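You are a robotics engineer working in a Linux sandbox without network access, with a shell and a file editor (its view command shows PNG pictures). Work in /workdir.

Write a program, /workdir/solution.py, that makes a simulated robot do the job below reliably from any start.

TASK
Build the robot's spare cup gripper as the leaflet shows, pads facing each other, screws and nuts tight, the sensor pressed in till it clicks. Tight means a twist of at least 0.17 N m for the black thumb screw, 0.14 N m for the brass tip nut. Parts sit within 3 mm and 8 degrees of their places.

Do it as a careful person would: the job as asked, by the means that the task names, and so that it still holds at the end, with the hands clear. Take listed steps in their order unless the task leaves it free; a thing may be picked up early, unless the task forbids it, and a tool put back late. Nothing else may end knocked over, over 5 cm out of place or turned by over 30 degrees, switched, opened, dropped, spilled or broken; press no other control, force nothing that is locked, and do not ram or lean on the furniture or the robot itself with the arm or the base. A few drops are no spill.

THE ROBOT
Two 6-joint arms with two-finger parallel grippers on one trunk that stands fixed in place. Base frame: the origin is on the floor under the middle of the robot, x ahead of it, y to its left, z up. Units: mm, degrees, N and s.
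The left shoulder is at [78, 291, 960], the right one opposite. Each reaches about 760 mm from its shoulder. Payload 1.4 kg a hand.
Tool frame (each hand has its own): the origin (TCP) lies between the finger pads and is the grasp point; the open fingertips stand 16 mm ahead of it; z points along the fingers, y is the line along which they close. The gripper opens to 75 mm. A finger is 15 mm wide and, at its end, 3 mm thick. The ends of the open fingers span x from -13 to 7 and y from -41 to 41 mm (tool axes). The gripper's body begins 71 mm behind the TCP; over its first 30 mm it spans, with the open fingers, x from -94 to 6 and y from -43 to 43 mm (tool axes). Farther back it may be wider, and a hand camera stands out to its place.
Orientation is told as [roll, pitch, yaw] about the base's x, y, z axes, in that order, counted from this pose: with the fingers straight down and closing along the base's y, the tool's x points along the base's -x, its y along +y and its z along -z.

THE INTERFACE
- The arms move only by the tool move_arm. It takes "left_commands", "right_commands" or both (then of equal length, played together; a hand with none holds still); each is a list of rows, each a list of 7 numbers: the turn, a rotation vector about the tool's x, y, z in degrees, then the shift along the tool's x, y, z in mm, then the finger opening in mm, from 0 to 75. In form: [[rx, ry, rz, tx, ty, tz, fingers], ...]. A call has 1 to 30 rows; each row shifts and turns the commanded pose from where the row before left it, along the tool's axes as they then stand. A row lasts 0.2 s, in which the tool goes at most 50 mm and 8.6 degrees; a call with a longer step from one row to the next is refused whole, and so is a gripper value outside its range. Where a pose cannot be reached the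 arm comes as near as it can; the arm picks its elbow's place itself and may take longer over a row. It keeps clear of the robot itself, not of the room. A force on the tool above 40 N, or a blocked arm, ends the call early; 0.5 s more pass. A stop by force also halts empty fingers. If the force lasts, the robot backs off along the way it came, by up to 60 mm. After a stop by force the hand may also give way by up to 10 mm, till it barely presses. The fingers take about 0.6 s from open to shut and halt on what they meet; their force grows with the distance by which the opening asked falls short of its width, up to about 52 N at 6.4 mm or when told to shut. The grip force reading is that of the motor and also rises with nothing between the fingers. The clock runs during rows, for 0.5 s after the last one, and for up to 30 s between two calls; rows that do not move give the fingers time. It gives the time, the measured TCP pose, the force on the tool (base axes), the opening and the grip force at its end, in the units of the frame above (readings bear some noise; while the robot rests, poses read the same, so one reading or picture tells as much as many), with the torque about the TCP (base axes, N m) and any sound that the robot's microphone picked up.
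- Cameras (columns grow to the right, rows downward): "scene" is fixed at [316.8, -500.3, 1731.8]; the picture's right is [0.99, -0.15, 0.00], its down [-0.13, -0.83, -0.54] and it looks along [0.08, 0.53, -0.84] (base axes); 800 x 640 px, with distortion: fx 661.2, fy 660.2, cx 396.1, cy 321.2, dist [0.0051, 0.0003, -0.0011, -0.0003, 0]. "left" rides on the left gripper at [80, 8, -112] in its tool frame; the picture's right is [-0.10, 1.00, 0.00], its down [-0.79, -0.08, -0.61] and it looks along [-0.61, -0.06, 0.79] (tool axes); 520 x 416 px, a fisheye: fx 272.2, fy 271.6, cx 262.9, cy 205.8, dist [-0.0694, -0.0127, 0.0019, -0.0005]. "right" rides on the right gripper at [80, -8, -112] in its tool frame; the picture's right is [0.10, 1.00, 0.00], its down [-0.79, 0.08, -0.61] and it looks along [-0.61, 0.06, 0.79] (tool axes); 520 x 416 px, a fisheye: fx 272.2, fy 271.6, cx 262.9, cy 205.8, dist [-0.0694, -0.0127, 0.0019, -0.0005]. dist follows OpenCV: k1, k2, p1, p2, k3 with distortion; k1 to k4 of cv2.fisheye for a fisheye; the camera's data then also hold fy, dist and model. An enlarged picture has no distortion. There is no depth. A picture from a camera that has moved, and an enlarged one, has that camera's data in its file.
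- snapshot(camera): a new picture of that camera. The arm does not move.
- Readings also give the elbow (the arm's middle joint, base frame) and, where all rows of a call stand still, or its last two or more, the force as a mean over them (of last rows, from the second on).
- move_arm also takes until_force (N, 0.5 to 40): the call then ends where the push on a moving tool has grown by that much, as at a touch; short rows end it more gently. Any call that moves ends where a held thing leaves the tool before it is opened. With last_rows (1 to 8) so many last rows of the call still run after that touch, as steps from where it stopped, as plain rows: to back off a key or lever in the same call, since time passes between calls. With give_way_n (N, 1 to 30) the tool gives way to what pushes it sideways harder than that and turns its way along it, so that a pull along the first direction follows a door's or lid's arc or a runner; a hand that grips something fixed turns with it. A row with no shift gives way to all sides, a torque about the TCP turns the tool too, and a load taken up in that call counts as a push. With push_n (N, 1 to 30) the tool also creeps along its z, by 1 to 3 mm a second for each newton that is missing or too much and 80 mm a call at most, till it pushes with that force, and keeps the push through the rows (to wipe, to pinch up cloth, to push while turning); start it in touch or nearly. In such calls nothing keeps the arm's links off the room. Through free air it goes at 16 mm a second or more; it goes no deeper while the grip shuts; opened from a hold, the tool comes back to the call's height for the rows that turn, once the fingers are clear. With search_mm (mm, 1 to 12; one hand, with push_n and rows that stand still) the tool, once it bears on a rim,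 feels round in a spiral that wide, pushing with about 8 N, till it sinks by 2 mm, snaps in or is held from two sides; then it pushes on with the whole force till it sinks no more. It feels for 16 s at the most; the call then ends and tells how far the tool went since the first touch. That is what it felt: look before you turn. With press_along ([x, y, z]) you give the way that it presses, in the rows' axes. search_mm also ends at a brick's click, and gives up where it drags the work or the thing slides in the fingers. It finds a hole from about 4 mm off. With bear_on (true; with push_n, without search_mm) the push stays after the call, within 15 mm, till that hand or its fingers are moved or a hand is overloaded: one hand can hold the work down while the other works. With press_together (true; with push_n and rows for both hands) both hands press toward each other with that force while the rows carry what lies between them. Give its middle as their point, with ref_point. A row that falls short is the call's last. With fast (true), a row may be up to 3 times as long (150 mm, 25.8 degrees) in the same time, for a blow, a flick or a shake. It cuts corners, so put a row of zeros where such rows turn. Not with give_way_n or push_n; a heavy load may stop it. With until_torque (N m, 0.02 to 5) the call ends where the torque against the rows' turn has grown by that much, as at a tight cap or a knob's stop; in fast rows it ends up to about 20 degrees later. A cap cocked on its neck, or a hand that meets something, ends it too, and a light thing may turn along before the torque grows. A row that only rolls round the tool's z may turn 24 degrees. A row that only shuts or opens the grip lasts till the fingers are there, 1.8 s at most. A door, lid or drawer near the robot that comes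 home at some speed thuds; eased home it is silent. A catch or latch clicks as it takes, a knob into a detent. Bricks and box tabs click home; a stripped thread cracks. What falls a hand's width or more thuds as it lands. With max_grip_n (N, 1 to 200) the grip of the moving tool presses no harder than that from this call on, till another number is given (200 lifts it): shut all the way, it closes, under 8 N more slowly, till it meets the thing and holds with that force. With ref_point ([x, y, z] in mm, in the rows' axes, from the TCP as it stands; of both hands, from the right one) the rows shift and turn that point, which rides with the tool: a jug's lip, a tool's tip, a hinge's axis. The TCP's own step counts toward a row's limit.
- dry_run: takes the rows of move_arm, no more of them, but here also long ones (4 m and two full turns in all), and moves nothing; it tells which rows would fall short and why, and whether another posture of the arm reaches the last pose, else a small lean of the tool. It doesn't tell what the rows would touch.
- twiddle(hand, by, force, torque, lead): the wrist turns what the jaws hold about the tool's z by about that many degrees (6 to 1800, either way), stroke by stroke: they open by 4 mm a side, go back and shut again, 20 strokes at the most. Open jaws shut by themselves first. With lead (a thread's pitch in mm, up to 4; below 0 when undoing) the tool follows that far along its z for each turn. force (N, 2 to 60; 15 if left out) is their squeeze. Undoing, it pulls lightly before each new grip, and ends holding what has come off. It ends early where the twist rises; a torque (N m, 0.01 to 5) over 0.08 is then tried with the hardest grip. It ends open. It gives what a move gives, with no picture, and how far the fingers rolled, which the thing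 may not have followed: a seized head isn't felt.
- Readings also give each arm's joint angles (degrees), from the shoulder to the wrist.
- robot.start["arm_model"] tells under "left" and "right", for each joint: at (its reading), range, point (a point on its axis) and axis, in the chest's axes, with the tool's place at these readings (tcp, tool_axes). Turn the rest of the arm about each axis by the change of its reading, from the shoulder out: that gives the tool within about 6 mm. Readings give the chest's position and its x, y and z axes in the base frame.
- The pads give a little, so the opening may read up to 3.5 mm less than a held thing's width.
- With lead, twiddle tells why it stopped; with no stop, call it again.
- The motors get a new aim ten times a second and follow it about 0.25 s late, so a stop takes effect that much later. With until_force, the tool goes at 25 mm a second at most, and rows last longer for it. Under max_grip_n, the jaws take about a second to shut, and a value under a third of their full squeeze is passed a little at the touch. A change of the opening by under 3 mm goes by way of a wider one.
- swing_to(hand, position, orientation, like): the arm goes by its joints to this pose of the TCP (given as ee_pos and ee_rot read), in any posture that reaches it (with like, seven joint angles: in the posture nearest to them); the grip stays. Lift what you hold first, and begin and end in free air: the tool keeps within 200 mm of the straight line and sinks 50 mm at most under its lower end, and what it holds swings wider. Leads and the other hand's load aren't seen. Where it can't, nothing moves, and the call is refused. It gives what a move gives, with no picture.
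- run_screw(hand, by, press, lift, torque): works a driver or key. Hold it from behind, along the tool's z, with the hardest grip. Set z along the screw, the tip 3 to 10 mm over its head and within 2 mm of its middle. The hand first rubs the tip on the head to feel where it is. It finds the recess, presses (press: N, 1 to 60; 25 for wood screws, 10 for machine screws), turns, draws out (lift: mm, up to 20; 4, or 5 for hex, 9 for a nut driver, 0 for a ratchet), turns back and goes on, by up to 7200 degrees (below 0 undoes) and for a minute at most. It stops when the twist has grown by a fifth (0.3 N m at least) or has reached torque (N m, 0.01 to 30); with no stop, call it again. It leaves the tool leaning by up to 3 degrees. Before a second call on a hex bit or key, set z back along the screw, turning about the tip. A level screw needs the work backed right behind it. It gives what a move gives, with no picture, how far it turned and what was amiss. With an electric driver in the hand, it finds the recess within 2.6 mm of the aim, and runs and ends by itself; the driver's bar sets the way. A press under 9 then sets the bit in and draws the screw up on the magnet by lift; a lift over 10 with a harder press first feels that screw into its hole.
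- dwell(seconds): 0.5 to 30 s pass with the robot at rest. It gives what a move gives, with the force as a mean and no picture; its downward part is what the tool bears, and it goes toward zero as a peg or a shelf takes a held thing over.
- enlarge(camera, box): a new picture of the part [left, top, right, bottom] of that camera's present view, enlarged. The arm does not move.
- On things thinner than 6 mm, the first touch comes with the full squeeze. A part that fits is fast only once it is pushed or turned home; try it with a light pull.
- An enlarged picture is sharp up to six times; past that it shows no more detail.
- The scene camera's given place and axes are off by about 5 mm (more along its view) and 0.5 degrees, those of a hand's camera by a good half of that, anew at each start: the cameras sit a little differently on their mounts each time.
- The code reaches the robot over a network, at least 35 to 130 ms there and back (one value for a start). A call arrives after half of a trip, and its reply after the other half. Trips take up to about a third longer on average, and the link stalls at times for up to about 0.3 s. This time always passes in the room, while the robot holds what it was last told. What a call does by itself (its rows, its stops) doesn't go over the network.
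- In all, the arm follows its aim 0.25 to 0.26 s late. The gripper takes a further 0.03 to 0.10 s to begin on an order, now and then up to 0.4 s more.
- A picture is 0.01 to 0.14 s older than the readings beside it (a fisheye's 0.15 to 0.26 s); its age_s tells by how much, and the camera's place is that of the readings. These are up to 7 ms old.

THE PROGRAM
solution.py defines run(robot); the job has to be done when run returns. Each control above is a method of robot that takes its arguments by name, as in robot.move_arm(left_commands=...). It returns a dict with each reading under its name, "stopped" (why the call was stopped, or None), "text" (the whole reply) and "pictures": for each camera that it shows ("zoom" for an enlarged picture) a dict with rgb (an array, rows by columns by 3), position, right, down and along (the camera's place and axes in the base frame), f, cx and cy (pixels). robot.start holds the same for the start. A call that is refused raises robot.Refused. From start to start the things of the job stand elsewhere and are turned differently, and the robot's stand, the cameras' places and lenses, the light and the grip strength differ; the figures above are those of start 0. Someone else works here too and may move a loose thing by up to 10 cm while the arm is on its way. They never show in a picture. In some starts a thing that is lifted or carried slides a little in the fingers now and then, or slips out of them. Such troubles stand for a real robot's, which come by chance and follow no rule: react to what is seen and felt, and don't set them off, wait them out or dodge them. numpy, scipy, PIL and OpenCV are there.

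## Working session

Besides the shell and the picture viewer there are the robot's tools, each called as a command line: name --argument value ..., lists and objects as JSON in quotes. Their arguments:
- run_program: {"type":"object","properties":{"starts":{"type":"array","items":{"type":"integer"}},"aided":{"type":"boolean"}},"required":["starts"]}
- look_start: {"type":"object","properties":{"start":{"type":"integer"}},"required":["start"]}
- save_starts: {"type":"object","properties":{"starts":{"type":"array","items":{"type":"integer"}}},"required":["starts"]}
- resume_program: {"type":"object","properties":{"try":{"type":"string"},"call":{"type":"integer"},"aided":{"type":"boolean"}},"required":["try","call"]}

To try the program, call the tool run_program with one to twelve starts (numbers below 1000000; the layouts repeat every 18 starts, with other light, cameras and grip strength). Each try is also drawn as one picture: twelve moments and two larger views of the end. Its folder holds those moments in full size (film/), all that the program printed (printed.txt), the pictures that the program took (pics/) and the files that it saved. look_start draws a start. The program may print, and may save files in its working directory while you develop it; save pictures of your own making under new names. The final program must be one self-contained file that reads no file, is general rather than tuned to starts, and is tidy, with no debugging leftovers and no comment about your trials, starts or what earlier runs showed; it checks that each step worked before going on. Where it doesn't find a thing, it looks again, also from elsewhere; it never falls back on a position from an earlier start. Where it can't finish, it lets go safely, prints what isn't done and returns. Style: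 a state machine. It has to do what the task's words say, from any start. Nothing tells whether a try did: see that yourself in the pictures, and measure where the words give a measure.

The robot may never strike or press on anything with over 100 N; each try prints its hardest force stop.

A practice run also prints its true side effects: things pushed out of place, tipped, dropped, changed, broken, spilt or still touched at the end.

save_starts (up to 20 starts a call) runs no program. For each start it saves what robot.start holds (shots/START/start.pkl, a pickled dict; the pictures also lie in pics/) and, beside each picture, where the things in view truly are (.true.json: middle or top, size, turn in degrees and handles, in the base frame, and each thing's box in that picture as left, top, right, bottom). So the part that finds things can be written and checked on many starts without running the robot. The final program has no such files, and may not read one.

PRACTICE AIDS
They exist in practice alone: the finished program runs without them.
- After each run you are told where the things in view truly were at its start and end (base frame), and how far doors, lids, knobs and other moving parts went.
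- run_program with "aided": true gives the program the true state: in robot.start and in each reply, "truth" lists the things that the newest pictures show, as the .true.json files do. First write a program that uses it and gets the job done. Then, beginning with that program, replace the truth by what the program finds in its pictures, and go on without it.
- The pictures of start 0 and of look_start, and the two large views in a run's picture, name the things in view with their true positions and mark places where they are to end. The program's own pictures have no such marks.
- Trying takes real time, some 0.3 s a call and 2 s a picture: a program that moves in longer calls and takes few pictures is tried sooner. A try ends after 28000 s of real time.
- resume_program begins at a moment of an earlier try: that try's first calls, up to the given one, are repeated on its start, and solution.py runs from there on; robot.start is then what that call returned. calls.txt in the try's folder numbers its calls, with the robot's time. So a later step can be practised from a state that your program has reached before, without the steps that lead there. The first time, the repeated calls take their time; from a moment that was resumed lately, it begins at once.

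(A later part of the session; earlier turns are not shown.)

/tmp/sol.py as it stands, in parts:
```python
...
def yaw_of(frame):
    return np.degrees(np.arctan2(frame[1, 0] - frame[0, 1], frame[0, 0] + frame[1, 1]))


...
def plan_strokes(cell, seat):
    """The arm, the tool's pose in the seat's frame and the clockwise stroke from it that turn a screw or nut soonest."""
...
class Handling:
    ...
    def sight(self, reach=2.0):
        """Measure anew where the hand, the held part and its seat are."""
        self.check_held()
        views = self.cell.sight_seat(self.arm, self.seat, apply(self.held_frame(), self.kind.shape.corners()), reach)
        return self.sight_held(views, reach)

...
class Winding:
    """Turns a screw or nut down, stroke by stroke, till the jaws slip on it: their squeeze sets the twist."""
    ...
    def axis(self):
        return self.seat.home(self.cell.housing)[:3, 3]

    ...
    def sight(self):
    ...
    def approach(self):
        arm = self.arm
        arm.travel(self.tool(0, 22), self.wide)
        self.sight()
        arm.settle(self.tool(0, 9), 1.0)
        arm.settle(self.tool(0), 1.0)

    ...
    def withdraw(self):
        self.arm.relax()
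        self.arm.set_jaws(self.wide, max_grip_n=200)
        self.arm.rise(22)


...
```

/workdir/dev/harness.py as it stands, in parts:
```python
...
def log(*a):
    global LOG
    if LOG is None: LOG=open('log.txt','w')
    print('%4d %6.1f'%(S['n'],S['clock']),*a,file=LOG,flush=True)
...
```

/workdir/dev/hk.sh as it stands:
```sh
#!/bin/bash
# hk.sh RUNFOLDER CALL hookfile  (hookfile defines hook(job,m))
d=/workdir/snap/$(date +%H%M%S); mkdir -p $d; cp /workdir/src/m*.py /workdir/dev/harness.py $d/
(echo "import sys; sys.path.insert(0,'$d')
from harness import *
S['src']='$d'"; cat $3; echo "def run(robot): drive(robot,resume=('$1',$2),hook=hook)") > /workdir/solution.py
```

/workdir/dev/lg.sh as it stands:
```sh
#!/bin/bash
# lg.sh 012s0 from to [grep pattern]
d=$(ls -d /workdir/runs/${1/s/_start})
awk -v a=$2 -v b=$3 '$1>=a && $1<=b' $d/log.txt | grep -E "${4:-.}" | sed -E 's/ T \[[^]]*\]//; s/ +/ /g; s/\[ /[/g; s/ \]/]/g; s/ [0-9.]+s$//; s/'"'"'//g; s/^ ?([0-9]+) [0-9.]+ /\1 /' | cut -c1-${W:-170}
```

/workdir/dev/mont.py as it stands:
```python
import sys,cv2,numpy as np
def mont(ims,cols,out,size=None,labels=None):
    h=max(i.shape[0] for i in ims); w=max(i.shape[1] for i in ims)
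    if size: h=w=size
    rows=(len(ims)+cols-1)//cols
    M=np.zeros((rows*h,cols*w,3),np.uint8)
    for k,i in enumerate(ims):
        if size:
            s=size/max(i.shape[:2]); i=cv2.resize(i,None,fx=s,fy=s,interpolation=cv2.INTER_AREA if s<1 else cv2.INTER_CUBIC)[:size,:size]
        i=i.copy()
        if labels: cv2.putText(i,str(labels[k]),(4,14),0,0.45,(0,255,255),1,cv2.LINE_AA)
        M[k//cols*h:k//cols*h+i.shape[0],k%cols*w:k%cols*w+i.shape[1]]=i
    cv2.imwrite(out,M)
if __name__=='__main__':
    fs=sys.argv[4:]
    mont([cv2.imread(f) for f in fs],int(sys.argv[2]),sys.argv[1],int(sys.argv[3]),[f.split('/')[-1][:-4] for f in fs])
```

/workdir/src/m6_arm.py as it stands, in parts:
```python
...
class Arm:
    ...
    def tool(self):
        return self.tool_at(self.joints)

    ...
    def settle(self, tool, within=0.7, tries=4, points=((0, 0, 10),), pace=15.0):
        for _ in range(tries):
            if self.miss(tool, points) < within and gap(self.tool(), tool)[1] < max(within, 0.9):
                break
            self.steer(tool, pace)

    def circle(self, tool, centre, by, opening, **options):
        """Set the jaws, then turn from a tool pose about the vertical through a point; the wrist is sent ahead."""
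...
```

```bash
cd /workdir; W=200 dev/lg.sh 032s126 620 633 "DIP|SUNK|SEATED|^ *[0-9]+ +[0-9.]+ +[lr] "; W=200 dev/lg.sh 032s127 660 668 "DIP|SUNK|SEATED|^ *[0-9]+ +[0-9.]+ +[lr] "; grep -h "SEATED sensor" runs/032*/log.txt; grep -h "heard" runs/032*/log.txt | grep -v thud | sed -E 's/ +/ /g' | cut -c1-40,150-260
```

```text
620 l 1 settle<bring [477.3 149.2 837.7] F [-1.6 0.7 -0.3] op 20.7 52.1 
621 l 1 settle<bring [477.6 149.2 837.8] F [-0.3 0. 0.6] op 20.7 52.1 
622 l 1 settle<bring [476.9 148.8 837.9] F [-0.5 1.2 -0.3] op 20.7 51.8 
625 l 6 sink<enter [476.8 148.4 831.9] F [-1. 0.9 2.7] op 20.7 51.8 {until_force: 16} 
627 DIP 0 5 [0.42 -0.3 1.23 0.06 0. 0.07] [-1. 0.9 2.7]
628 l 3 sink<insert [476.8 148.5 830.8] F [-0.6 0. 10.6] op 20.7 51.2 {until_force: 16} heard: snap
628 SUNK [0.5 -0.25 0.17] [-0.6 0. 10.6]
629 l 1 relax<release [476.9 148.9 831.8] F [-1.2 1.2 4.7] op 20.7 51.9 heard: pop
630 l 2 set_jaws<release [477.2 148.9 832.5] F [0. -0.5 0.4] op 27.5 0.0 
631 l 6 rise<release [476.2 149.1 856.9] F [0.2 -0.7 -1.6] op 27.5 0.1 
633 SEATED sensor 0.68 [-0.32 -0.55 1.15 0.12 -0.11 -0.47]
660 l 7 sink<enter [479.3 201.8 835.7] F [1.5 -0.7 4.9] op 20.4 49.9 {until_force: 16} heard: snap
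662 DIP 0 5 [-0.06 -0.04 0.2 -0.05 0.21 -0.02] [1.5 -0.7 4.9]
663 l 2 sink<insert [479.4 202.2 835.5] F [0. -0.3 3.9] op 20.4 49.4 {until_force: 16} 
663 SUNK [0.05 0.37 0.] [0. -0.3 3.9]
664 l 1 relax<release [479.5 202.7 835.9] F [-0.9 -0.9 0.7] op 20.4 50.0 
665 l 2 set_jaws<release [479.4 202.3 836.] F [0.4 0.1 -0.5] op 28.4 0.0 
666 l 5 rise<release [478.6 203.1 857.4] F [1.2 -0.5 -0.7] op 28.4 0.0 
668 SEATED sensor 0.69 [-0.04 0.05 0.12 0.23 -0.02 -0.87]
 633  918.8 SEATED sensor 0.68 [-0.32 -0.55  1.15  0.12 -0.11 -0.47]
 668  901.2 SEATED sensor 0.69 [-0.04  0.05  0.12  0.23 -0.02 -0.87]
 877 1030.5 SEATED sensor 0.68 [ 0.16 -0.05  0.17  0.29 -0.25  1.09]
 640  849.0 SEATED sensor 0.65 [ 0.39 -1.06 -0.5  -0.17  0.03 -0.18]
 688  834.6 SEATED sensor 0.69 [-0.14  0.01  0.19  0.15  0.07  0.29]
1127 1245.3 SEATED sensor 0.66 [-0.07 -0.84 -0.56 -0.08 -0.41  0.59]
1594 1496.3 SEATED sensor 0.68 [-0.1  -0.58 -0.08 -0.15  0.44  1.08]
 615  799.7 SEATED sensor 0.62 [ 0.24  0.37  0.71  0.69 -0.12  1.09]
 628 914.0 l 3 sink<insert [476.8 148.5 
 629 914.8 l 1 relax<release [476.9 148.
 660 896.2 l 7 sink<enter [479.3 201.8 8
 872 1027.0 l 3 sink<insert [547.2 7.3 8
 635 845.4 r 3 sink<insert [478.2 93.7 8
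 683 830.8 r 3 sink<insert [474.5 7.1 84
1122 1241.6 l 2 sink<insert [525.3 144. 
1589 1491.8 r 3 sink<insert [ 478.6 -195
 610 796.0 l 3 sink<insert [478.3 95.1 8
```

```bash
cd /workdir; W=130 dev/lg.sh 032s126 440 600 "STROKES|WIND|HEIGHT|SETBACK" | cut -c1-110
```

```text
461 HEIGHT 8.428136783643708 [-0.15 0.07 6.81 -0.11 0.08 -0.02] 0.6765630215886962
467 WIND 100.0 14 6.8 [-0.13 0.06 0.02] [-1.6 -3.3 -0.3] 22.8
471 WIND 100.0 14 6.5 [-0.1 0.02 0.05] [-2.3 -2.6 -1.4] 22.8
473 WIND 100.0 14 6.3 [-0.1 0.01 0.09] [-2.2 -2.8 -0.1] 23.1
475 WIND 100.0 14 6.0 [-0.11 0.01 0.04] [-2.5 -3.5 0.7] 22.8
477 WIND 100.0 14 5.7 [-0.07 0.02 0.05] [-1.7 -2.6 -1.5] 23.1
479 WIND 100.0 14 5.4 [-0.05 -0.01 0.05] [-2.9 -2.7 -1.] 22.8
481 WIND 100.0 14 5.1 [-0.06 0.08 0.14] [1.9 2.1 1.8] 22.8
483 WIND 35 30 4.9 [-0.1 0.15 0.07] [-2.2 -3. 0.6] 22.4
485 WIND 100.0 14 4.8 [-0.09 0.04 0.05] [-1.3 -2.5 -1.5] 22.8
488 WIND 100.0 14 4.5 [-0.04 -0.01 0.05] [-2.6 -3.4 0.7] 23.1
490 WIND 100.0 14 4.2 [-0.06 0.03 0.04] [-2.2 -2.5 -1.] 22.8
492 WIND 100.0 14 3.9 [-0.11 0.04 0.05] [-1.4 -1.6 0.] 23.1
494 WIND 100.0 14 3.7 [-0.12 0.06 0.04] [-2.2 -2.7 -1.3] 22.8
496 WIND 100.0 14 3.4 [-0.09 0.04 0.09] [-1.3 -3.7 -1.3] 22.8
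499 WIND 100.0 14 3.1 [-0.07 0.01 0.05] [-1.4 -3.5 0.6] 23.1
501 WIND 100.0 14 2.8 [-0.13 0.04 0.09] [-3.1 -3.2 -1.7] 23.1
503 WIND 100.0 14 2.5 [-0.08 0.01 0.06] [-1.1 -2.9 -1.8] 23.1
505 WIND 100.0 14 2.3 [-0.06 0.03 0.08] [-1.5 -3. -2.1] 23.1
507 WIND 100.0 14 2.0 [-0.07 0.01 0.04] [-1.7 -3.6 -0.9] 22.8
510 WIND 100.0 14 1.7 [-0.08 0.04 0.05] [-2. -3.4 0.3] 23.1
514 WIND 100.0 14 1.4 [-0.04 0.01 0.06] [-0.6 -2. -0.4] 22.8
518 WIND 100.0 14 1.2 [-0.1 0.03 0.07] [-1. -2.8 0.7] 23.1
522 WIND 100.0 14 0.9 [-0.01 -0.01 0.09] [-0.9 -4.4 0.] 23.1
526 WIND 100.0 14 0.6 [-0.02 -0.01 0.12] [-0.3 -3.9 -0.6] 22.1
530 WIND 35 30 0.3 [-0.03 0.03 0.35] [-1.1 -3.4 0.1] 22.4
534 WIND 35 30 0.2 [-0.13 0.03 0.2] [-0.9 -2.6 -0.7] 22.4
538 WIND 35 35 0.1 [0. -0.07 0.05] [-4. -4.6 0.1] 22.4
542 WIND 100.0 14 0.0 [-0.04 0.01 0.15] [-1.1 -3.9 -1.1] 22.8
546 WIND 35 30 0.0 [-0.13 0.04 0.11] [-4.3 -4.2 0.6] 22.1
550 WIND 100.0 14 0.0 [-0.01 0.05 0.11] [1.7 0.8 2.5] 22.8
554 WIND 100.0 14 0.0 [-0.04 0.04 -0.09] [0.7 -0.1 4.3] 2.0
554 SETBACK the jaws lost the thumb screw
559 STROKES right 35.0 100.0
564 HEIGHT 6.812393229054919 [-0. 0. 0.81 -0.15 -0.12 -0.01] 0.6728148282378181
573 WIND 100.0 14 0.8 [-0.04 -0.07 0.15] [-1.1 -1.3 0.3] 23.1
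575 WIND 100.0 14 0.5 [-0.01 -0.01 0.13] [0.5 1.3 -0.4] 23.1
579 WIND 100.0 14 0.3 [0. 0.04 0.15] [-2.5 -3.3 -0.5] 23.1
583 WIND 35 30 0.0 [-0.08 0.07 0.3] [-1.7 -3.2 -0.5] 22.4
587 WIND 35 35 0.0 [-0.06 0.07 0.3] [-2.2 -3. -0.6] 22.4
591 WIND 35 40 0.0 [-0.17 0.06 0.51] [-1.9 -2.9 0.3] 22.4
595 WIND 35 40 0.0 [-0.16 0.08 0.59] [-1.2 -3. -0.4] 22.4
600 HEIGHT 0.0 [0.77 -0.28 -0.08 -0.39 -0.09 -0.04] 0.6763855304643086
```

```bash
cd /workdir; W=100 dev/lg.sh 032s126 504 554 "^ *[0-9]+ +[0-9.]+ +[lr] " | sed 's/<stroke_on//; s/{.*//' | awk 'NR<14 || NR>30'; W=130 dev/lg.sh 032s127 1195 1275 "STROKES|WIND|HEIGHT|SETBACK|fit jaw" | cut -c1-130
```

```text
504 r 10 circle [482.9 57.4 859.3] F [-3.9 -2.6 0.1] op 33.0 0.1 
505 r 10 circle [469.3 62.7 860.6] F [-1.5 -3. -2.1] op 23.1 10.4 
506 r 10 circle [482.7 58.2 858.8] F [-3.3 -2. 0.7] op 33.0 0.1 
507 r 10 circle [470.6 62.4 860.2] F [-1.7 -3.6 -0.9] op 22.8 10.7 
508 r 10 circle [483.2 57.8 857.7] F [-3.6 -2.5 -1.8] op 33.0 0.0 
509 r 1 settle [482.7 58.1 859.] F [2.1 1.6 0.6] op 33.0 0.1 
510 r 10 circle [471.7 62.5 860.9] F [-2. -3.4 0.3] op 23.1 10.6 
511 r 10 circle [483.9 58.4 858.6] F [-2.6 -2.8 -0.6] op 33.0 0.0 
512 r 1 settle [483.3 58.3 858.6] F [2.2 1.7 0.4] op 33.0 0.1 
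513 r 1 settle [483.7 58.7 859.3] F [-1.2 0. -1.4] op 33.0 0.1 
514 r 10 circle [470.9 62.9 861.3] F [-0.6 -2. -0.4] op 22.8 10.3 
515 r 10 circle [484.5 58.7 860.] F [-3.9 -2. -0.6] op 33.0 0.1 
516 r 1 settle [483.2 58. 859.4] F [0.7 0.9 0.3] op 33.0 0.1 
534 r 6 circle [470.7 62.8 860.9] F [-0.9 -2.6 -0.7] op 22.4 30.9 
535 r 6 circle [475.1 61.8 864.3] F [1.9 2.2 -0.4] op 32.6 0.1 
536 r 1 settle [474.6 60.5 863.5] F [2. 2.9 -0.3] op 32.6 0.2 
537 r 1 settle [474.8 60.6 863.7] F [2.5 3.1 -0.5] op 32.6 0.1 
538 r 6 circle [466. 62.7 860.6] F [-4. -4.6 0.1] op 22.4 29.8 
539 r 10 circle [484.8 59.7 859.6] F [-3.9 -2.3 0.1] op 33.3 0.1 
540 r 1 settle [483.5 59.9 859.5] F [3.3 2.5 0.6] op 33.3 0.1 
541 r 1 settle [484.2 59.7 859.6] F [-0.7 0. -1.2] op 33.3 0.0 
542 r 10 circle [470.9 62.8 860.4] F [-1.1 -3.9 -1.1] op 22.8 14.9 
543 r 6 circle [473.9 61.2 863.7] F [3.6 1.7 0.1] op 32.6 0.2 
544 r 1 settle [474.3 62.1 864.8] F [0.1 -0.2 -2.] op 32.6 0.0 
545 r 1 settle [474.5 61.9 864.9] F [-0.1 -0.1 -0.2] op 32.6 0.0 
546 r 6 circle [467.6 61.8 861.9] F [-4.3 -4.2 0.6] op 22.1 28.2 
547 r 10 circle [483.7 58.7 860.2] F [-3.4 -2.6 0.] op 33.3 0.2 
548 r 1 settle [484.1 59.1 861.1] F [-2.5 -1.3 -0.5] op 33.3 0.0 
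549 r 1 settle [484.3 58.7 860.9] F [1.5 1.3 -0.7] op 33.3 0.0 
550 r 10 circle [470.5 62.8 861.8] F [1.7 0.8 2.5] op 22.8 12.8 
551 r 10 circle [483.9 58.7 860.3] F [-3.3 -1.6 -0.7] op 32.6 0.0 
552 r 1 settle [485.3 59.5 862.7] F [-2.6 -1.6 -0.4] op 32.6 0.0 
553 r 1 settle [485.1 60.3 863.3] F [-3. -1.6 -0.6] op 32.6 0.0 
554 r 10 circle [482.3 61.2 868.6] F [0.7 -0.1 4.3] op 2.0 0.0 
1196 fit jaw rack search_along<sight_tower [(l, 1195), (s, 1196)] score 0.75 n 169 d [-0.66 0.4 0.07 0.47 0.39 0.31]
1200 fit jaw rack search_along<sight_tower [(l, 1199), (s, 1200)] score 0.77 n 171 d [-0.55 0.36 0.05 0.41 0.33 0.28]
1203 STROKES left 9.247224637654625 210.0
1207 fit jaw rack search_along<sight_tower [(l, 1206), (s, 1207)] score 0.74 n 138 d [0.07 1.1 -0.36 0.69 -0.16 -0.66]
1207 HEIGHT 7.769179927800451 [0.23 0.24 7.12 -0.01 0.86 -0.05] 0.5055713599618274
1212 WIND 210.0 14 6.7 [-0.04 -0.05 0.04] [0.3 -0.7 -0.4] 22.2
1214 WIND 210.0 14 6.2 [0. -0.05 0.06] [2.9 -0.4 1.1] 22.2
1216 WIND 210.0 14 5.6 [-0.07 -0.05 0.05] [3.4 0. 1.7] 22.0
1219 WIND 210.0 14 5.0 [-0.05 -0.03 0.08] [3.5 0.4 1.9] 22.1
1221 WIND 210.0 14 4.4 [0.01 -0.05 0.05] [0.2 0.3 -0.6] 22.0
1223 WIND 210.0 14 3.8 [-0.05 0. 0.04] [3.7 -0.3 2.] 21.9
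1225 WIND 210.0 14 3.2 [-0.03 -0.06 0.02] [3.8 -0.5 1.3] 21.9
1227 WIND 210.0 14 2.7 [0.03 -0.04 0.05] [3.5 -0.4 1.7] 21.9
1229 WIND 210.0 14 2.1 [-0.01 -0.01 0.03] [2.9 -0.6 2.5] 21.9
1231 WIND 210.0 14 1.5 [-0.03 -0.03 0.02] [4. -0.2 1.] 21.9
1233 WIND 210.0 14 0.9 [-0.01 -0.08 0.11] [3.4 -0.5 1.4] 22.3
1235 WIND 210.0 14 0.3 [0.06 0. -0.03] [-2.2 -0.7 -0.7] 0.0
1235 SETBACK the jaws lost the tip nut
1238 STROKES left 8.98794888785045 210.0
1242 fit jaw rack search_along<sight_tower [(l, 1241), (s, 1242)] score 0.61 n 114 d [0.23 2.04 -0.16 0.85 -0.32 -0.93]
1242 HEIGHT 7.116899664723519 [0.43 0.09 0.49 -0.06 1.05 0.03] 0.5279720865393683
1251 WIND 210.0 14 0.3 [-0.03 0. -0.02] [-2.2 -2.1 0.3] 13.1
1251 SETBACK the jaws lost the tip nut
1254 STROKES left 8.546689155914379 210.0
1258 fit jaw rack search_along<sight_tower [(l, 1257), (s, 1258)] score 0.70 n 98 d [-0.08 1.42 -0.29 0.96 0.13 -0.79]
1258 HEIGHT 0.4830852059551489 [0.49 0.07 0.63 -0.06 1.12 -0.01] 0.5603513606532451
1262 WIND 210.0 14 0.3 [-0.01 0.02 0.12] [-1.9 0.2 0.4] 22.4
1264 WIND 210.0 14 0.0 [0.02 -0.02 0.11] [2.3 -0.9 0.9] 22.4
1267 WIND 35 30 0.0 [0.06 0. 0.34] [3.7 -1.3 -0.8] 21.8
1270 WIND 35 30 0.0 [0.06 -0.01 0.24] [1.7 0.5 -0.7] 21.4
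1272 WIND 35 35 0.0 [0.01 -0.05 -0.02] [-0.1 -1.2 0.6] 0.0
1272 SETBACK the jaws lost the tip nut
1275 STROKES left 8.168441963183824 210.0
```

```bash
cd /workdir; P="centre|SEATED|release"; for a in "126 740 773" "133 800 838" "136 200 235" "129 235 266"; do set -- $a; W=110 dev/lg.sh 032s$1 $2 $3 "$P" | grep -v " fit \|relax<centre"| sed -E 's/(\.[0-9]{2})[0-9]+/\1/g'; echo; done; grep -h "WIND 35" runs/032*/log.txt | awk '{gsub(/[\[\]]/," "); print $5, $9, $13}' | sort -n | awk '{k=$1; if($2>0.17){a[k]=a[k]" "$2}} END{for(k in a) print k":"a[k]}'
```

```text
751 centre 3.02
752 l 3 centre_rack<insert [483.6 97.3 868.4] F [-3.6 1.6 2.4] op 26.2 51.8 
755 centre 2.98
756 l 3 centre_rack<insert [483.6 96.9 868.6] F [-4. 2.7 1.7] op 26.2 52.1 
759 centre 3.09
760 l 3 centre_rack<insert [483.9 96.9 868.3] F [-4.5 2. 1.4] op 26.2 51.6 
763 centre 3.25
764 l 3 centre_rack<insert [483.6 96.9 868.8] F [-3.9 2.7 0.1] op 26.2 52.0 
767 centre 3.40
768 l 3 centre_rack<insert [483.5 96.6 868.9] F [-4.2 2.4 0.6] op 26.2 52.1 
769 l 1 relax<release [483.8 97. 869.] F [-3.6 1.9 0.6] op 26.2 52.1 
770 l 2 set_jaws<release [483.7 97.2 869.3] F [0. 0.2 -0.1] op 33.3 0.1 
771 l 7 rise<release [485.1 97.8 901.9] F [0.9 0.9 -1.8] op 33.3 0.1 
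773 SEATED finger 0.79 [3.3 0.02 -0.3 -0.42 0.03 0.22]

821 centre 2.51
822 l 3 centre_rack<insert [475.5 -50. 870.5] F [-2.2 2.3 2.7] op 23.4 54.8 
825 centre 1.39
826 l 2 centre_rack<insert [475.3 -50.3 870.7] F [0.9 3.5 4.4] op 23.4 54.8 
829 centre 1.20
830 l 2 centre_rack<insert [475.5 -50.4 870.7] F [-1.2 2.9 4.1] op 23.4 54.8 
833 centre 0.87
834 l 1 relax<release [476.5 -49.3 870.9] F [-3.7 2.5 1.4] op 23.4 54.7 
835 l 2 set_jaws<release [476.3 -48.8 870.4] F [0.2 -0.8 0.8] op 30.2 0.0 
836 l 8 rise<release [472.9 -47.4 907.3] F [0.3 -0.5 -1.1] op 30.2 0.0 
838 SEATED finger 0.78 [4.02 -0.59 -0.41 -0.08 0.5 2.28]

213 centre -2.59
214 r 3 centre_rack<insert [479.3 -139. 879.2] F [-1.8 -1.9 1.3] op 11.2 50.3 
217 centre -2.33
218 r 3 centre_rack<insert [479.9 -138.8 879.1] F [-3.8 -2.3 2.6] op 11.2 50.0 
221 centre -2.18
222 r 3 centre_rack<insert [480.2 -140.2 879.] F [-3.3 -1. 1.8] op 11.2 50.1 
225 centre -2.25
226 r 3 centre_rack<insert [480.6 -140.2 879.3] F [-2.4 -0.4 0.] op 11.2 49.9 
229 centre -2.30
230 r 3 centre_rack<insert [480.9 -139.6 879.3] F [-2.4 -2. -0.5] op 11.2 49.8 
231 r 1 relax<release [481.4 -141.2 879.7] F [-2.9 0. -0.5] op 11.2 49.8 
232 r 2 set_jaws<release [482.2 -141.7 880.4] F [1.2 0.7 0.4] op 18.2 0.0 
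233 r 9 rise<release [481.6 -145.6 925.3] F [-0.3 0.4 -1.8] op 18.2 0.1 
235 SEATED jaw rack 0.62 [3.62 0.46 -0.09 0.1 0.14 -0.95]

244 centre 2.63
245 r 3 centre_rack<insert [506.8 -17.1 887.9] F [2.8 1.8 -1.] op 11.3 50.1 
248 centre -1.25
249 r 2 centre_rack<insert [507.5 -16.7 887.4] F [-1.7 -1.1 -0.5] op 11.3 50.3 
252 centre 2.42
253 r 3 centre_rack<insert [507. -18. 888.7] F [2.6 1.8 -1.2] op 11.3 50.3 
256 centre -1.64
257 r 3 centre_rack<insert [507. -17.1 888.4] F [-0.4 0.5 0.1] op 11.3 49.9 
260 centre 1.89
261 r 3 centre_rack<insert [506.6 -18.6 889.5] F [2.5 2. -0.2] op 11.3 50.0 
262 r 1 relax<release [505.9 -19.3 887.6] F [2.7 0.1 1.4] op 11.3 49.8 
263 r 2 set_jaws<release [505.9 -19.1 887.6] F [-0.3 -0.1 -0.6] op 18.3 0.0 
264 r 9 rise<release [506.3 -19.3 933.3] F [0.6 1.2 -1.1] op 18.3 0.1 
266 SEATED jaw rack 0.66 [-2.55 -0.18 -0.15 0.27 0.03 0.25]

30: 0.18 0.18 0.19 0.2 0.2 0.2 0.24 0.24 0.26 0.27 0.28 0.28 0.3 0.3 0.3 0.3 0.31 0.32 0.32 0.32 0.32 0.33 0.34 0.35 0.35 0.36 0.36 0.36 0.37 0.38 0.38 0.38 0.39 0.4 0.41 0.41 0.41 0.43 0.43 0.43 0.43 0.44 0.44 0.44 0.44 0.44 0.44 0.45 0.48 0.5 0.51
35: 0.18 0.2 0.2 0.23 0.3 0.3 0.34 0.35 0.38 0.41 0.42 0.42 0.42 0.46 0.49 0.49 0.5 0.5 0.53
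40: 0.2 0.22 0.28 0.37 0.4 0.4 0.43 0.44 0.45 0.51 0.59
45: 0.18 0.42 0.45 0.55 0.55 0.58 0.58 0.62
```

```bash
cd /workdir; grep "STATE tighten" runs/032_start127/log.txt | head -4; cat > dev/h1.py <<'E'
def hook(job,m):
    cell=job.cell
    for a in cell.arms: a.corrections=0
    seat=next(seat for step in job.steps for seat in step if seat.part and not seat.fastened)
    w=m.Winding(cell,seat,*m.plan_strokes(cell,seat)); arm=w.arm
    w.approach()
    stops=0
    for k in range(40):
        if k:
            here=m.yaw_of(arm.tool()@m.inv(w.tool(-w.stroke/2)))-w.stroke/2
            arm.circle(w.tool(here),w.axis(),-here,w.wide,max_grip_n=200); arm.settle(w.tool(0),2.0,2)
        st=arm.circle(w.tool(0,-0.4),w.axis(),-w.stroke,0,max_grip_n=36,until_torque=0.12)
        here=m.yaw_of(arm.tool()@m.inv(w.tool(-w.stroke/2)))-w.stroke/2
        w.height=max(0,w.height+here/360)
        log('WIND',round(here),round(w.height,2),arm.torque,arm.force,arm.opening,st)
        stops+=bool(st)
        if stops>=3: break
    w.withdraw(); w.sight()
E
dev/hk.sh 032_start127 1203 dev/h1.py; ls runs/032_start127/ck_120*
```

```text
 367  364.8 STATE tighten thumb screw real 731 cpu 48
 458  547.9 STATE tighten thumb screw real 970 cpu 56
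 557  745.2 STATE tighten thumb screw real 1219 cpu 62
1203 1430.6 STATE tighten tip nut real 2051 cpu 123
runs/032_start127/ck_1200_1426.3.pkl
runs/032_start127/ck_1203_1430.6.pkl
```

resume_program --try "032_start127" --call 1203

```text
start 127: the program ran to its end; ended at 1568 s after 53 calls; force stops 0; side effects: none; picture: runs/036_start127/film.png
truly, at the start (base frame, mm): brass pinion middle [460.0, 443.0, 745.0], turned 81.0 degrees; blue cover middle [345.0, 411.0, 755.0], turned -93.0 degrees; jaw rack middle [593.0, 238.0, 786.0], turned -165.0 degrees; steel dowel middle [334.0, 27.0, 759.0], turned -90.0 degrees; white finger middle [453.0, 350.0, 768.0], turned 175.0 degrees; orange pad middle [505.0, -134.0, 762.0], turned 155.0 degrees; grey tip plate middle [505.0, 470.0, 744.0], turned -117.0 degrees; jaw rack middle [356.0, 181.0, 786.0], turned -178.0 degrees; steel dowel middle [334.0, -23.0, 759.0], turned -90.0 degrees; white finger middle [558.0, -218.0, 768.0], turned 82.0 degrees; orange pad middle [419.0, -228.0, 762.0], turned 96.0 degrees; grey tip plate middle [558.0, -45.0, 744.0], turned 155.0 degrees; cup sensor middle [462.0, -280.0, 750.0], turned -56.0 degrees; black thumb screw middle [491.0, -75.0, 758.0], turned -46.0 degrees; brass tip nut middle [470.0, 28.0, 747.0], turned 33.0 degrees; black thumb screw middle [355.0, 133.0, 758.0], turned -96.0 degrees
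truly, at the end (base frame, mm): brass pinion middle [480.0, 200.0, 805.0], turned 90.0 degrees; blue cover middle [480.0, 201.0, 813.0], turned -90.0 degrees; jaw rack middle [475.0, 178.0, 846.0], turned -90.0 degrees; steel dowel middle [497.0, 286.0, 813.0], turned 32.0 degrees; white finger middle [479.0, 257.0, 846.0], turned 91.0 degrees; orange pad middle [480.0, 242.0, 850.0], turned 91.0 degrees; grey tip plate middle [480.0, 148.0, 879.0], turned -90.0 degrees; jaw rack middle [485.0, 225.0, 846.0], turned 91.0 degrees; steel dowel middle [463.0, 114.0, 813.0], turned -119.0 degrees; white finger middle [479.0, 147.0, 846.0], turned -90.0 degrees; orange pad middle [480.0, 161.0, 850.0], turned -90.0 degrees; grey tip plate middle [479.0, 255.0, 878.0], turned 90.0 degrees; cup sensor middle [480.0, 201.0, 820.0], turned 35.0 degrees; black thumb screw middle [480.0, 98.0, 820.0], turned -41.0 degrees; brass tip nut middle [480.0, 260.0, 890.0], turned 62.0 degrees; black thumb screw middle [480.0, 302.0, 820.0], turned -18.0 degrees
seated 16 real 1027 cpu 7
```

```bash
cd /workdir; grep -E "WIND|HEIGHT|fit jaw" runs/036_start127/log.txt | cut -c1-260 | sed -E 's/ +/ /g'; W=120 dev/lg.sh 036s127 1203 1216 "^ *[0-9]+ +[0-9.]+ +[lr] "
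```

```text
1207 1441.2 fit jaw rack search_along<sight_tower [('l', 1206), ('s', 1207)] score 0.71 n 126 d [-0.01 0.09 -0.27 -0.06 -0.05 -0.45] 0.06s
1207 1441.2 HEIGHT 7.769179927800451 [ 0.47 0.43 7.12 -0.54 0.16 -0.04] 0.5216248173673981
1213 1453.3 WIND -210 6.27 [-0.03 -0.05 0.04] [4. 0.2 0.2] 21.9 None
1216 1463.1 WIND -210 5.69 [ 0. -0.03 0.03] [ 1.5 -0.4 0.4] 21.9 None
1219 1472.9 WIND -210 5.11 [-0.03 -0.05 0.01] [1.5 0.9 0.4] 21.8 None
1222 1483.3 WIND -209 4.53 [-0.01 -0.08 0.04] [4. 0. 1.9] 21.8 None
1225 1493.1 WIND -210 3.95 [0.08 0.02 0.05] [-1.4 -1.1 0.3] 21.9 None
1228 1503.0 WIND -210 3.36 [-0.03 -0.03 0.07] [ 2.8 -0.4 -0.2] 21.9 None
1231 1512.6 WIND -210 2.78 [ 0.01 -0.05 0.04] [ 1.3 0.7 -0.4] 21.9 None
1234 1522.8 WIND -210 2.2 [-0.05 -0.04 0.02] [2.4 0.1 2.2] 21.8 None
1237 1532.5 WIND -209 1.62 [-0.1 -0.06 0.04] [2.2 0.6 2. ] 21.8 None
1240 1543.1 WIND -210 1.04 [-0.05 -0.11 0.04] [ 3.1 -1.1 2.8] 21.8 None
1243 1551.6 WIND -82 0.81 [ 0.06 -0.04 -0.12] [0.9 0.2 2.2] 21.8 stopped in row 8 (left hand): the torque grew by the amount asked; the commanded pose is now the measured one
1247 1558.4 WIND -5 0.79 [ 0.02 0.08 -0.27] [-0.5 -0.8 0. ] 22.0 stopped in row 4 (left hand): the torque grew by the amount asked; the commanded pose is now the measured one
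1251 1564.1 WIND -6 0.78 [ 0.08 -0.02 -0.22] [ 2.4 -1.2 2.9] 21.7 stopped in row 4 (left hand): the torque grew by the amount asked; the commanded pose is now the measured one
1256 1568.2 fit jaw rack search_along<sight_tower [('l', 1255), ('s', 1256)] score 0.71 n 134 d [ 0.05 0.72 -0.2 0.52 -0.03 0.2 ] 0.05s
1256 1568.2 HEIGHT 0.7767270510389532 [ 0.45 0.44 0.38 -0.35 0.33 -0.01] 0.5131332445084476
1204 l 23 swing<travel [473.4 252.3 935.9] F [2.3 -0.7 -0.1] op 30.8 0.2 
1205 l 3 settle<travel [476.7 256.3 935.2] F [2.9 -0.4 -0.9] op 30.8 0.0 
1208 l 3 settle<approach [476.7 256.5 919.1] F [1.1 -0.7 0.4] op 30.8 0.1 
1209 l 3 settle<approach [475.9 254.4 909.4] F [0.8 0.4 0.2] op 30.8 0.1 
1210 l 3 settle<approach [476. 255.5 909.6] F [1.4 -1.5 0.6] op 30.8 0.1 
1211 l 3 settle<approach [475.9 255.6 909.6] F [3.2 -0.4 0.4] op 30.8 0.0 
1212 l 3 settle<approach [475.6 255.4 909.9] F [-0.1 0. -0.4] op 30.8 0.0 
1213 l 17 circle<hook [483.7 255.4 911.2] F [4. 0.2 0.2] op 21.9 30.6 {fast: True, max_grip_n: 36, until_torque: 0.12} 
1214 l 17 circle<hook [476. 253.8 911.8] F [2.7 -0.4 1.] op 30.9 0.0 {fast: True, max_grip_n: 200} 
1215 l 3 settle<hook [477.7 255.7 910.4] F [0.3 0.4 -0.6] op 30.9 0.0 
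1216 l 17 circle<hook [484.2 257.5 911.1] F [1.5 -0.4 0.4] op 21.9 29.5 {fast: True, max_grip_n: 36, until_torque: 0.12}
```

```bash
cd /workdir; i=0; for a in "141 85" "133 1511" "126 1480" "135 1262" "135 1270" "136 1674" "138 1572" "143 532"; do set -- $a; python dev/sf.py 032s$1 1 300 $2; cp view/m.png view/b$i.png; i=$((i+1)); W=150 dev/lg.sh 032s$1 $2 $2 "fit" | head -4; done; python -c "
import cv2,numpy as np
I=[cv2.imread('view/b%d.png'%n) for n in range(8)]
cv2.imwrite('view/m2.png',np.vstack([np.hstack(I[:4]),np.hstack(I[4:])]))"
```

```text
85 fit pinion refit<recognise [(l, 85)] score 0.00 n 0 d [-8. -8. 0. 0. 0. 0.]
1511 fit tip nut fit_resting<identify [(r, 1511)] score 0.37 n 107 d [-1.3 1.14 0.11 -0.01 0.02 2.56]
1511 fit tip nut fit_resting<identify [(r, 1511)] score 0.29 n 119 d [0.85 1.09 -0.05 -0.02 -0.06 -1.91]
1511 fit tip nut fit_resting<identify [(r, 1511)] score 0.34 n 105 d [-0.63 0.33 0.19 0. 0.04 0.33]
1511 fit tip nut fit_resting<identify [(r, 1511)] score 0.41 n 92 d [0.12 0.41 0.15 0.07 0.12 2.21]
1480 fit tip plate fit_resting<identify [(l, 1480)] score 0.74 n 48 d [1.85 -0.84 -0.1 -0.04 -0.03 4.26]
1480 fit tip plate fit_resting<identify [(l, 1480)] score 0.29 n 49 d [-2.27 -1.68 0.01 -0.05 -0.08 2.47]
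1480 fit tip plate fit_resting<identify [(l, 1480)] score 0.29 n 51 d [-0.93 -1.7 0.02 -0.06 -0.05 3.65]
1480 fit tip plate fit_resting<identify [(l, 1480)] score 0.37 n 47 d [-2.82 -0.36 0.06 -0.14 -0.14 4.5]
1262 fit finger fit_resting<identify [(l, 1262)] score 0.75 n 154 d [4.69 -2.39 0.34 -0.28 0.06 6.34]
1262 fit finger fit_resting<identify [(l, 1262)] score 0.76 n 140 d [4.69 -2.1 0.29 -0.3 0.01 6.35]
1262 fit tip plate fit_resting<identify [(l, 1262)] score 0.42 n 43 d [-7.39 -3.54 -0.08 0.03 0.04 2.09]
1262 fit tip plate fit_resting<identify [(l, 1262)] score 0.27 n 36 d [11.1 -2.72 0.28 -0.02 -0.02 2.77]
1270 fit finger fit_resting<identify [(l, 1270)] score 0.85 n 291 d [-0.27 0.73 0.73 -0.71 0.2 1.56]
1270 fit finger fit_resting<identify [(l, 1270)] score 0.87 n 264 d [-0.12 1.52 0.82 -0.74 0.15 1.66]
1270 fit finger fit_resting<identify [(l, 1270)] score 0.53 n 212 d [0.51 2.56 0.56 -0.05 -0.04 1.87]
1270 fit finger fit_resting<identify [(l, 1270)] score 0.57 n 196 d [-1.33 2.49 0.42 -0.08 -0.05 1.91]
1674 fit finger fit_resting<identify [(r, 1674)] score 0.70 n 224 d [1.78 -0.51 1.48 -0.65 -0.08 5.98]
1674 fit finger fit_resting<identify [(r, 1674)] score 0.55 n 165 d [1.72 5.22 0.74 -0.29 -0.09 4.93]
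1674 fit finger fit_resting<identify [(r, 1674)] score 0.53 n 174 d [1.88 0.43 0.6 -0.29 0.02 4.76]
1674 fit finger fit_resting<identify [(r, 1674)] score 0.64 n 167 d [1.59 4.5 0.11 -0.3 0.07 6.01]
1572 fit tip plate refit<recognise [(l, 1572)] score 0.36 n 126 d [-5.84 9.3 -0.16 0.01 -0.44 -0.32]
532 fit thumb screw fit_resting<identify [(l, 532)] score 0.22 n 92 d [-5.03 0.02 -0.04 0.04 -0.02 -0.81]
532 fit thumb screw fit_resting<identify [(l, 532)] score 0.62 n 67 d [-1.28 0.08 -0.06 0.34 0. -3.92]
532 fit sensor fit_resting<identify [(l, 532)] score 0.19 n 53 d [2.46 1.58 0.14 -0.08 0.03 -0.74]
532 fit sensor fit_resting<identify [(l, 532)] score 0.32 n 74 d [0.09 -3.77 0.02 -0.01 -0.03 1.89]
```

View /workdir/view/m2.png

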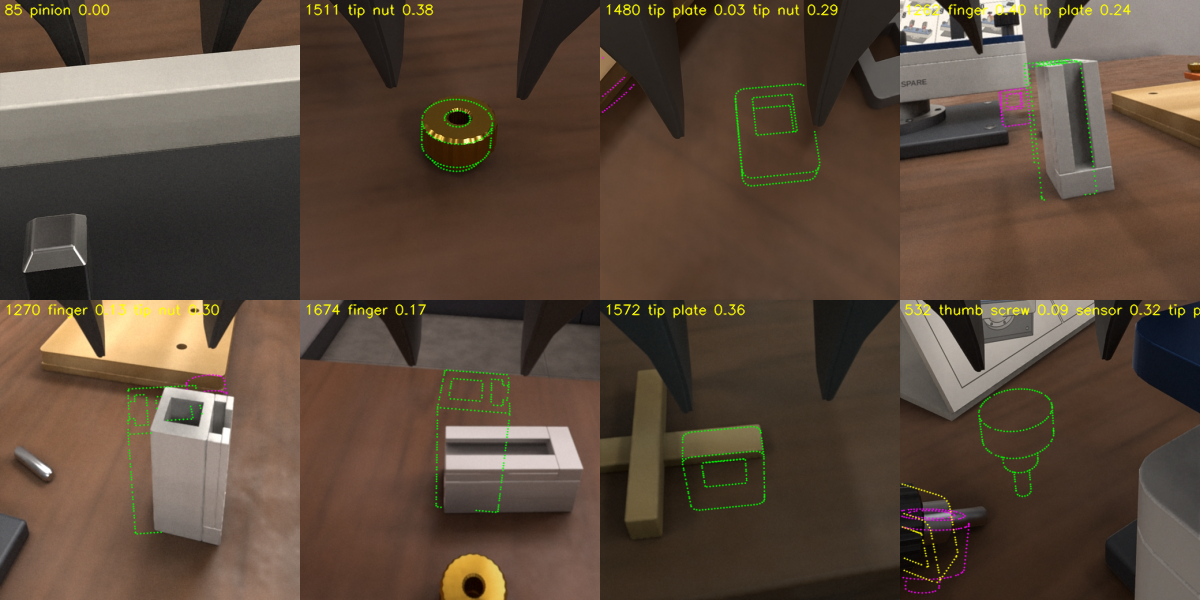

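```bash
cd /workdir; W=120 dev/lg.sh 032s127 950 1082 "DIP|SUNK|SEATED|centre " ; python dev/sf.py 032s127 4 300 971 972 1081 1082; grep -h SUNK runs/032*/log.txt | awk '{gsub(/[\[\]]/," "); printf "%s/%s ", $6, $9}'
```

```text
962 DIP 0 19 [0.17 -1.18 14.96 -0.54 0.32 0.28] [0.1 0.3 0.9]
972 DIP 0 7 [-0.03 0.51 4.75 -2.18 -0.16 -0.13] [0.4 0. 9.6]
984 DIP 1 7 [0.73 -0.42 4.62 -1.71 -0.02 0.31] [0.9 -0.9 5.2]
997 DIP 2 7 [0.13 0.34 4.47 -1.16 0.02 0.12] [-0.5 0.1 2.8]
1008 DIP 3 7 [0.13 0.51 4.63 -2.13 0.12 -0.22] [0. 0.3 5.2]
1020 DIP 4 7 [0.45 0.28 4.53 -2.06 -0.01 0.28] [2.1 -0.4 3.6]
1037 DIP 5 7 [0.3 0.02 4.25 -2.25 -0.4 0.32] [1.1 1. 7.3]
1047 DIP 6 7 [1.91 0.29 4.56 -1.65 0.2 0.36] [-0.1 0.2 5.6]
1057 DIP 7 7 [-1.86 0.28 4.47 -1.39 0.17 0.05] [0.7 1.4 4.6]
1073 DIP 8 7 [-0.25 -3.47 3.13 0.05 0.11 -0.04] [0.5 -0.8 0.3]
1074 SUNK [1.79 -1.04 -0.8] [3.6 -0.3 0.7]
1077 centre 0.050124120154301746
1082 SEATED tip plate 0.78 [0.34 0.91 0.07 0.08 1.01 -0.53]
-0.76/1.2 0.37/4.2 -0.06/3.6 -0.25/3.4 -0.63/6.2 5.72/-0.7 5.93/-0.3 7.91/-0.2 0.17/10.6 -0.4/4.8 0.85/3.6 0.8/1.5 29.2/2. -0.09/1.6 1.21/3.1 7.97/6.1 -0.69/1.6 -1.13/0.7 -0.37/3.6 0.28/7.4 -0.87/0.7 6.69/-1.6 7.27/-0.6 5.92/-0.1 0./3.9 -0.1/5.1 1.62/10. -0.68/3.6 0.72/0.8 -0.8/0.7 -0.52/1.8 6.59/2.2 0.31/1. 1.3/4.3 0.28/4.1 -0.42/1.3 -0.37/1. -0.44/2.4 0.61/2.9 0.1/4.3 7.72/-1. 6.78/1.2 6.5/4.7 -0.74/3.9 0.42/1. 0.53/3.6 -0.13/0.9 0.23/1.8 -0.14/7.1 0.28/2.1 6.62/4.8 6.14/3.6 0.01/1.2 -0.41/2.6 -0.25/3.4 -0.37/5.1 0.08/3.1 6.87/1.1 7.79/0.6 6.75/1.7 0.82/3. -0.16/4.4 -0.92/3.1 -0.86/1.8 1.21/1.1 1.07/-0.1 0.44/4.6 -0.18/6.5 0.98/7.3 5.96/-1.4 7.3/0.8 8.05/-0.6 -0.22/6. -0./2.7 -0.99/9. -0.71/3.7 -0.66/1.3 0.42/2.5 0.56/1.9 6.26/4.1 5.57/2.8 -0.35/0.4 -0.38/3.8 -0.38/3.7 0.17/1.6 3.99/11. 4.94/-0.7 7.26/0.6 7.84/0.3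 0.46/4.9 -0.5/1.6 -1.19/4.7 -0.07/1.1 -0.77/2. 0.7/3.8 -0.69/7.1 -0.98/9.4 -1.28/5. 5.73/4.8 7.26/0.1 6.13/2.9 -0.39/8. -1.07/3.1 -0.29/5.4 -0.02/8.3 -0.68/6.8 -0.26/-0.6 0.05/4. 5.87/5. 5.73/4.7 0.13/1.4 1.82/6.8 -0.91/1.8 -0.21/6.4 -0.35/4.2 5.74/-1.2 9.28/0.5 7.27/0.7 0.69/3.4 -1.09/4. 2.22/5.2 -1.69/3. -0.16/0.4 -0.11/5.1 -0.09/3.1 5.88/3.6 0.19/7.4 -0.65/9.1 -0.52/5.9 -1.02/1.5 -0.22/5.5 10.27/12.2 7.02/0.5 -0.17/2.5 1.08/-0.6 0.02/6.7 -0.54/1.3 0.61/3.6 9.04/8.1 
```

View /workdir/view/m.png

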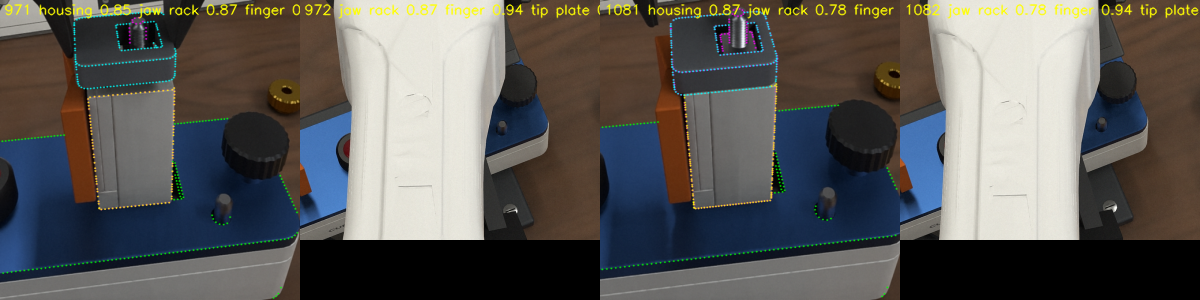

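```bash
cd /workdir/dev; cat t_plan.py; cat lay.py | head -50; grep -n "def hidden" -A22 ../src/m3_shapes.py; OMP_NUM_THREADS=1 timeout 300 python t_plan.py 16 2>&1 | tail -8
```

```text
import os,sys,time,lay,numpy as np
from off import m
from mb_job import *
def why(cell,seats):
    if not cell.loose(seats[0].kind): return ''
    P=Planner(cell,cell.loose(seats[0].kind),seats); E=np.vstack(P.edges); o=[]
    for n in range(P.ends):
        e=E[E[:,0]==n]; e=e[np.argsort(e[:,3])][:400]; ok=[x for x in e if P.crowding(n,P.holds[int(x[1])//2],P.places[n]@P.kind.alike[int(x[2])])<99]
        d={(cell.arms[int(x[1])%2].side[0],round(yaw_of(P.holds[int(x[1])//2].tool@spin(y=180)) if 0 else P.holds[int(x[1])//2].width),int(round(np.sign(-(t:=P.places[n]@P.kind.alike[int(x[2])]@P.holds[int(x[1])//2].tool)[2,0])*(180-tilt_of(t)),-1))) for x in ok}
        o.append('\n    %s %s yaw %d tilt %d edges %d ok %s'%('part' if n<len(P.parts) else 'seat',P.places[n][:3,3].round(),yaw_of(P.places[n]),tilt_of(P.places[n]),len(e),sorted(d)))
    return ''.join(o)
for l in map(int,sys.argv[1:]):
    cell=lay.cell(l); out=[]; T=time.process_time()
    if l==2: p=cell.loose(COVER)[0]; p.frame=p.frame@flat(z=6)@spin(x=180)
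    ST=leaflet_steps(); foresee(cell,ST)
    for k,stp in enumerate(ST):
        for _ in range(7):
            seats=[s for s in stp if not s.part]
            if not seats: break
            t=time.process_time(); mv=(plan_ahead(cell,ST[k+1:]) or plan(cell,seats)) if cell.loose(seats[0].kind) else None
            if mv is None:
                out.append('NONE '+seats[0].kind.name+str(len(cell.loose(seats[0].kind)))+why(cell,seats)); s=seats[0]
                if cell.loose(s.kind): cell.parts.remove(cell.loose(s.kind)[0])
                s.part=Part(s.kind,s.frame(cell.housing),1); s.part.seat=s; cell.parts.append(s.part)
            else:
                q=[mv.arm.chain.inverse(f@mv.hold.tool)[0][0] for f in (mv.start,mv.end)]
                ln=[int(np.sign(-(f@mv.hold.tool)[2,0])*(180-tilt_of(f@mv.hold.tool))) for f in (mv.start,mv.end)]
                dt=time.process_time()-t
                out.append('%s%s %s c%.1f %d/%d e%d/%d%s'%('' if mv.seat else '*',mv.part.kind.name.split()[-1],mv.arm.side[0],mv.cost,*ln,q[0][2],q[1][2],' %.0fs'%dt if dt>3 else ''))
                mv.part.frame=mv.end; s=mv.seat; cell.working=mv.arm
                if s: s.part=mv.part; mv.part.seat=s; mv.part.frame=s.frame(cell.housing)
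            if s and s.kind in THREADED:
                r=plan_strokes(cell,s); out.append('NOSTROKE' if r is None else '[%s %d %d]'%(r[0].side[0],180-tilt_of(r[2]),r[3]))
    print('==',l,cell.housing[:2,3].round(),round(yaw_of(cell.housing)),'cpu %.0f'%(time.process_time()-T),'; '.join(o for o in out if os.environ.get('ALL') or 'NO' in o or '*' in o or ('c' in o and float(o.split(' c')[1].split()[0])>7)),flush=True)
"""cell(layout): a cell with everything found, for offline planning."""
import off,pickle,numpy as np
from off import m
CK={0:108,1:109,5:113,7:115,8:116,11:119,12:120,13:121,16:124}
EM={2:92,3:93,4:94,6:96,9:99,10:100,14:104,15:105,17:107}
def cell(l):
    if l in CK:
        c=off.load('031s%d'%CK[l],10000)[0].cell
        if l==11:
            p=c.loose(m.PINION)[0]; p.frame=m.flat(595,160,740,0)
        return c
    from emu import Emu
    st=EM[l]; R=Emu('011_start%d'%st); c=m.Cell(R)
    c.housing=R.d['housing']; c.eye=R.d['eye']; c.fixtures['housing']=m.HOUSING,c.housing
    F=pickle.load(open('/workdir/dev/found_%d.pkl'%st,'rb'))
    for n,s in dict(board=m.BOARD.shape,leaflet=m.LEAFLET,cradle=m.CRADLE).items(): c.fixtures[n]=s,F['fixtures'][n]
    K={k.name:k for k in m.KINDS}; c.parts=[m.Part(K[n],f,1) for n,f in F['parts']]
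    for a in c.arms: a.parked=c.parking(a)
    return c
183:def hidden(points, eye, shape, frame, grow=0.0):
184-    """Which of the points a placed shape hides from the eye."""
185-    centre, radius = shape.ball()
186-    result = np.zeros(len(points), bool)
187-    rays, towards = unit(points - eye), apply(frame, centre) - eye
188-    near = towards @ towards - np.maximum(rays @ towards, 0) ** 2 < (radius + grow) ** 2
189-    if near.any():
190-        back = inv(frame)
191-        result[near] = shape.hides(apply(back, points[near]), apply(back, eye), grow)
192-    return result
Traceback (most recent call last):
  File "/workdir/dev/t_plan.py", line 31, in <module>
    if s: s.part=mv.part; mv.part.seat=s; mv.part.frame=s.frame(cell.housing)
                                                        ~~~~~~~^^^^^^^^^^^^^^
  File "/workdir/src/m4_parts.py", line 308, in frame
    return (self.base.part.frame if self.base else housing) @ self.place
            ^^^^^^^^^^^^^^^^^^^^
AttributeError: 'NoneType' object has no attribute 'frame'
```

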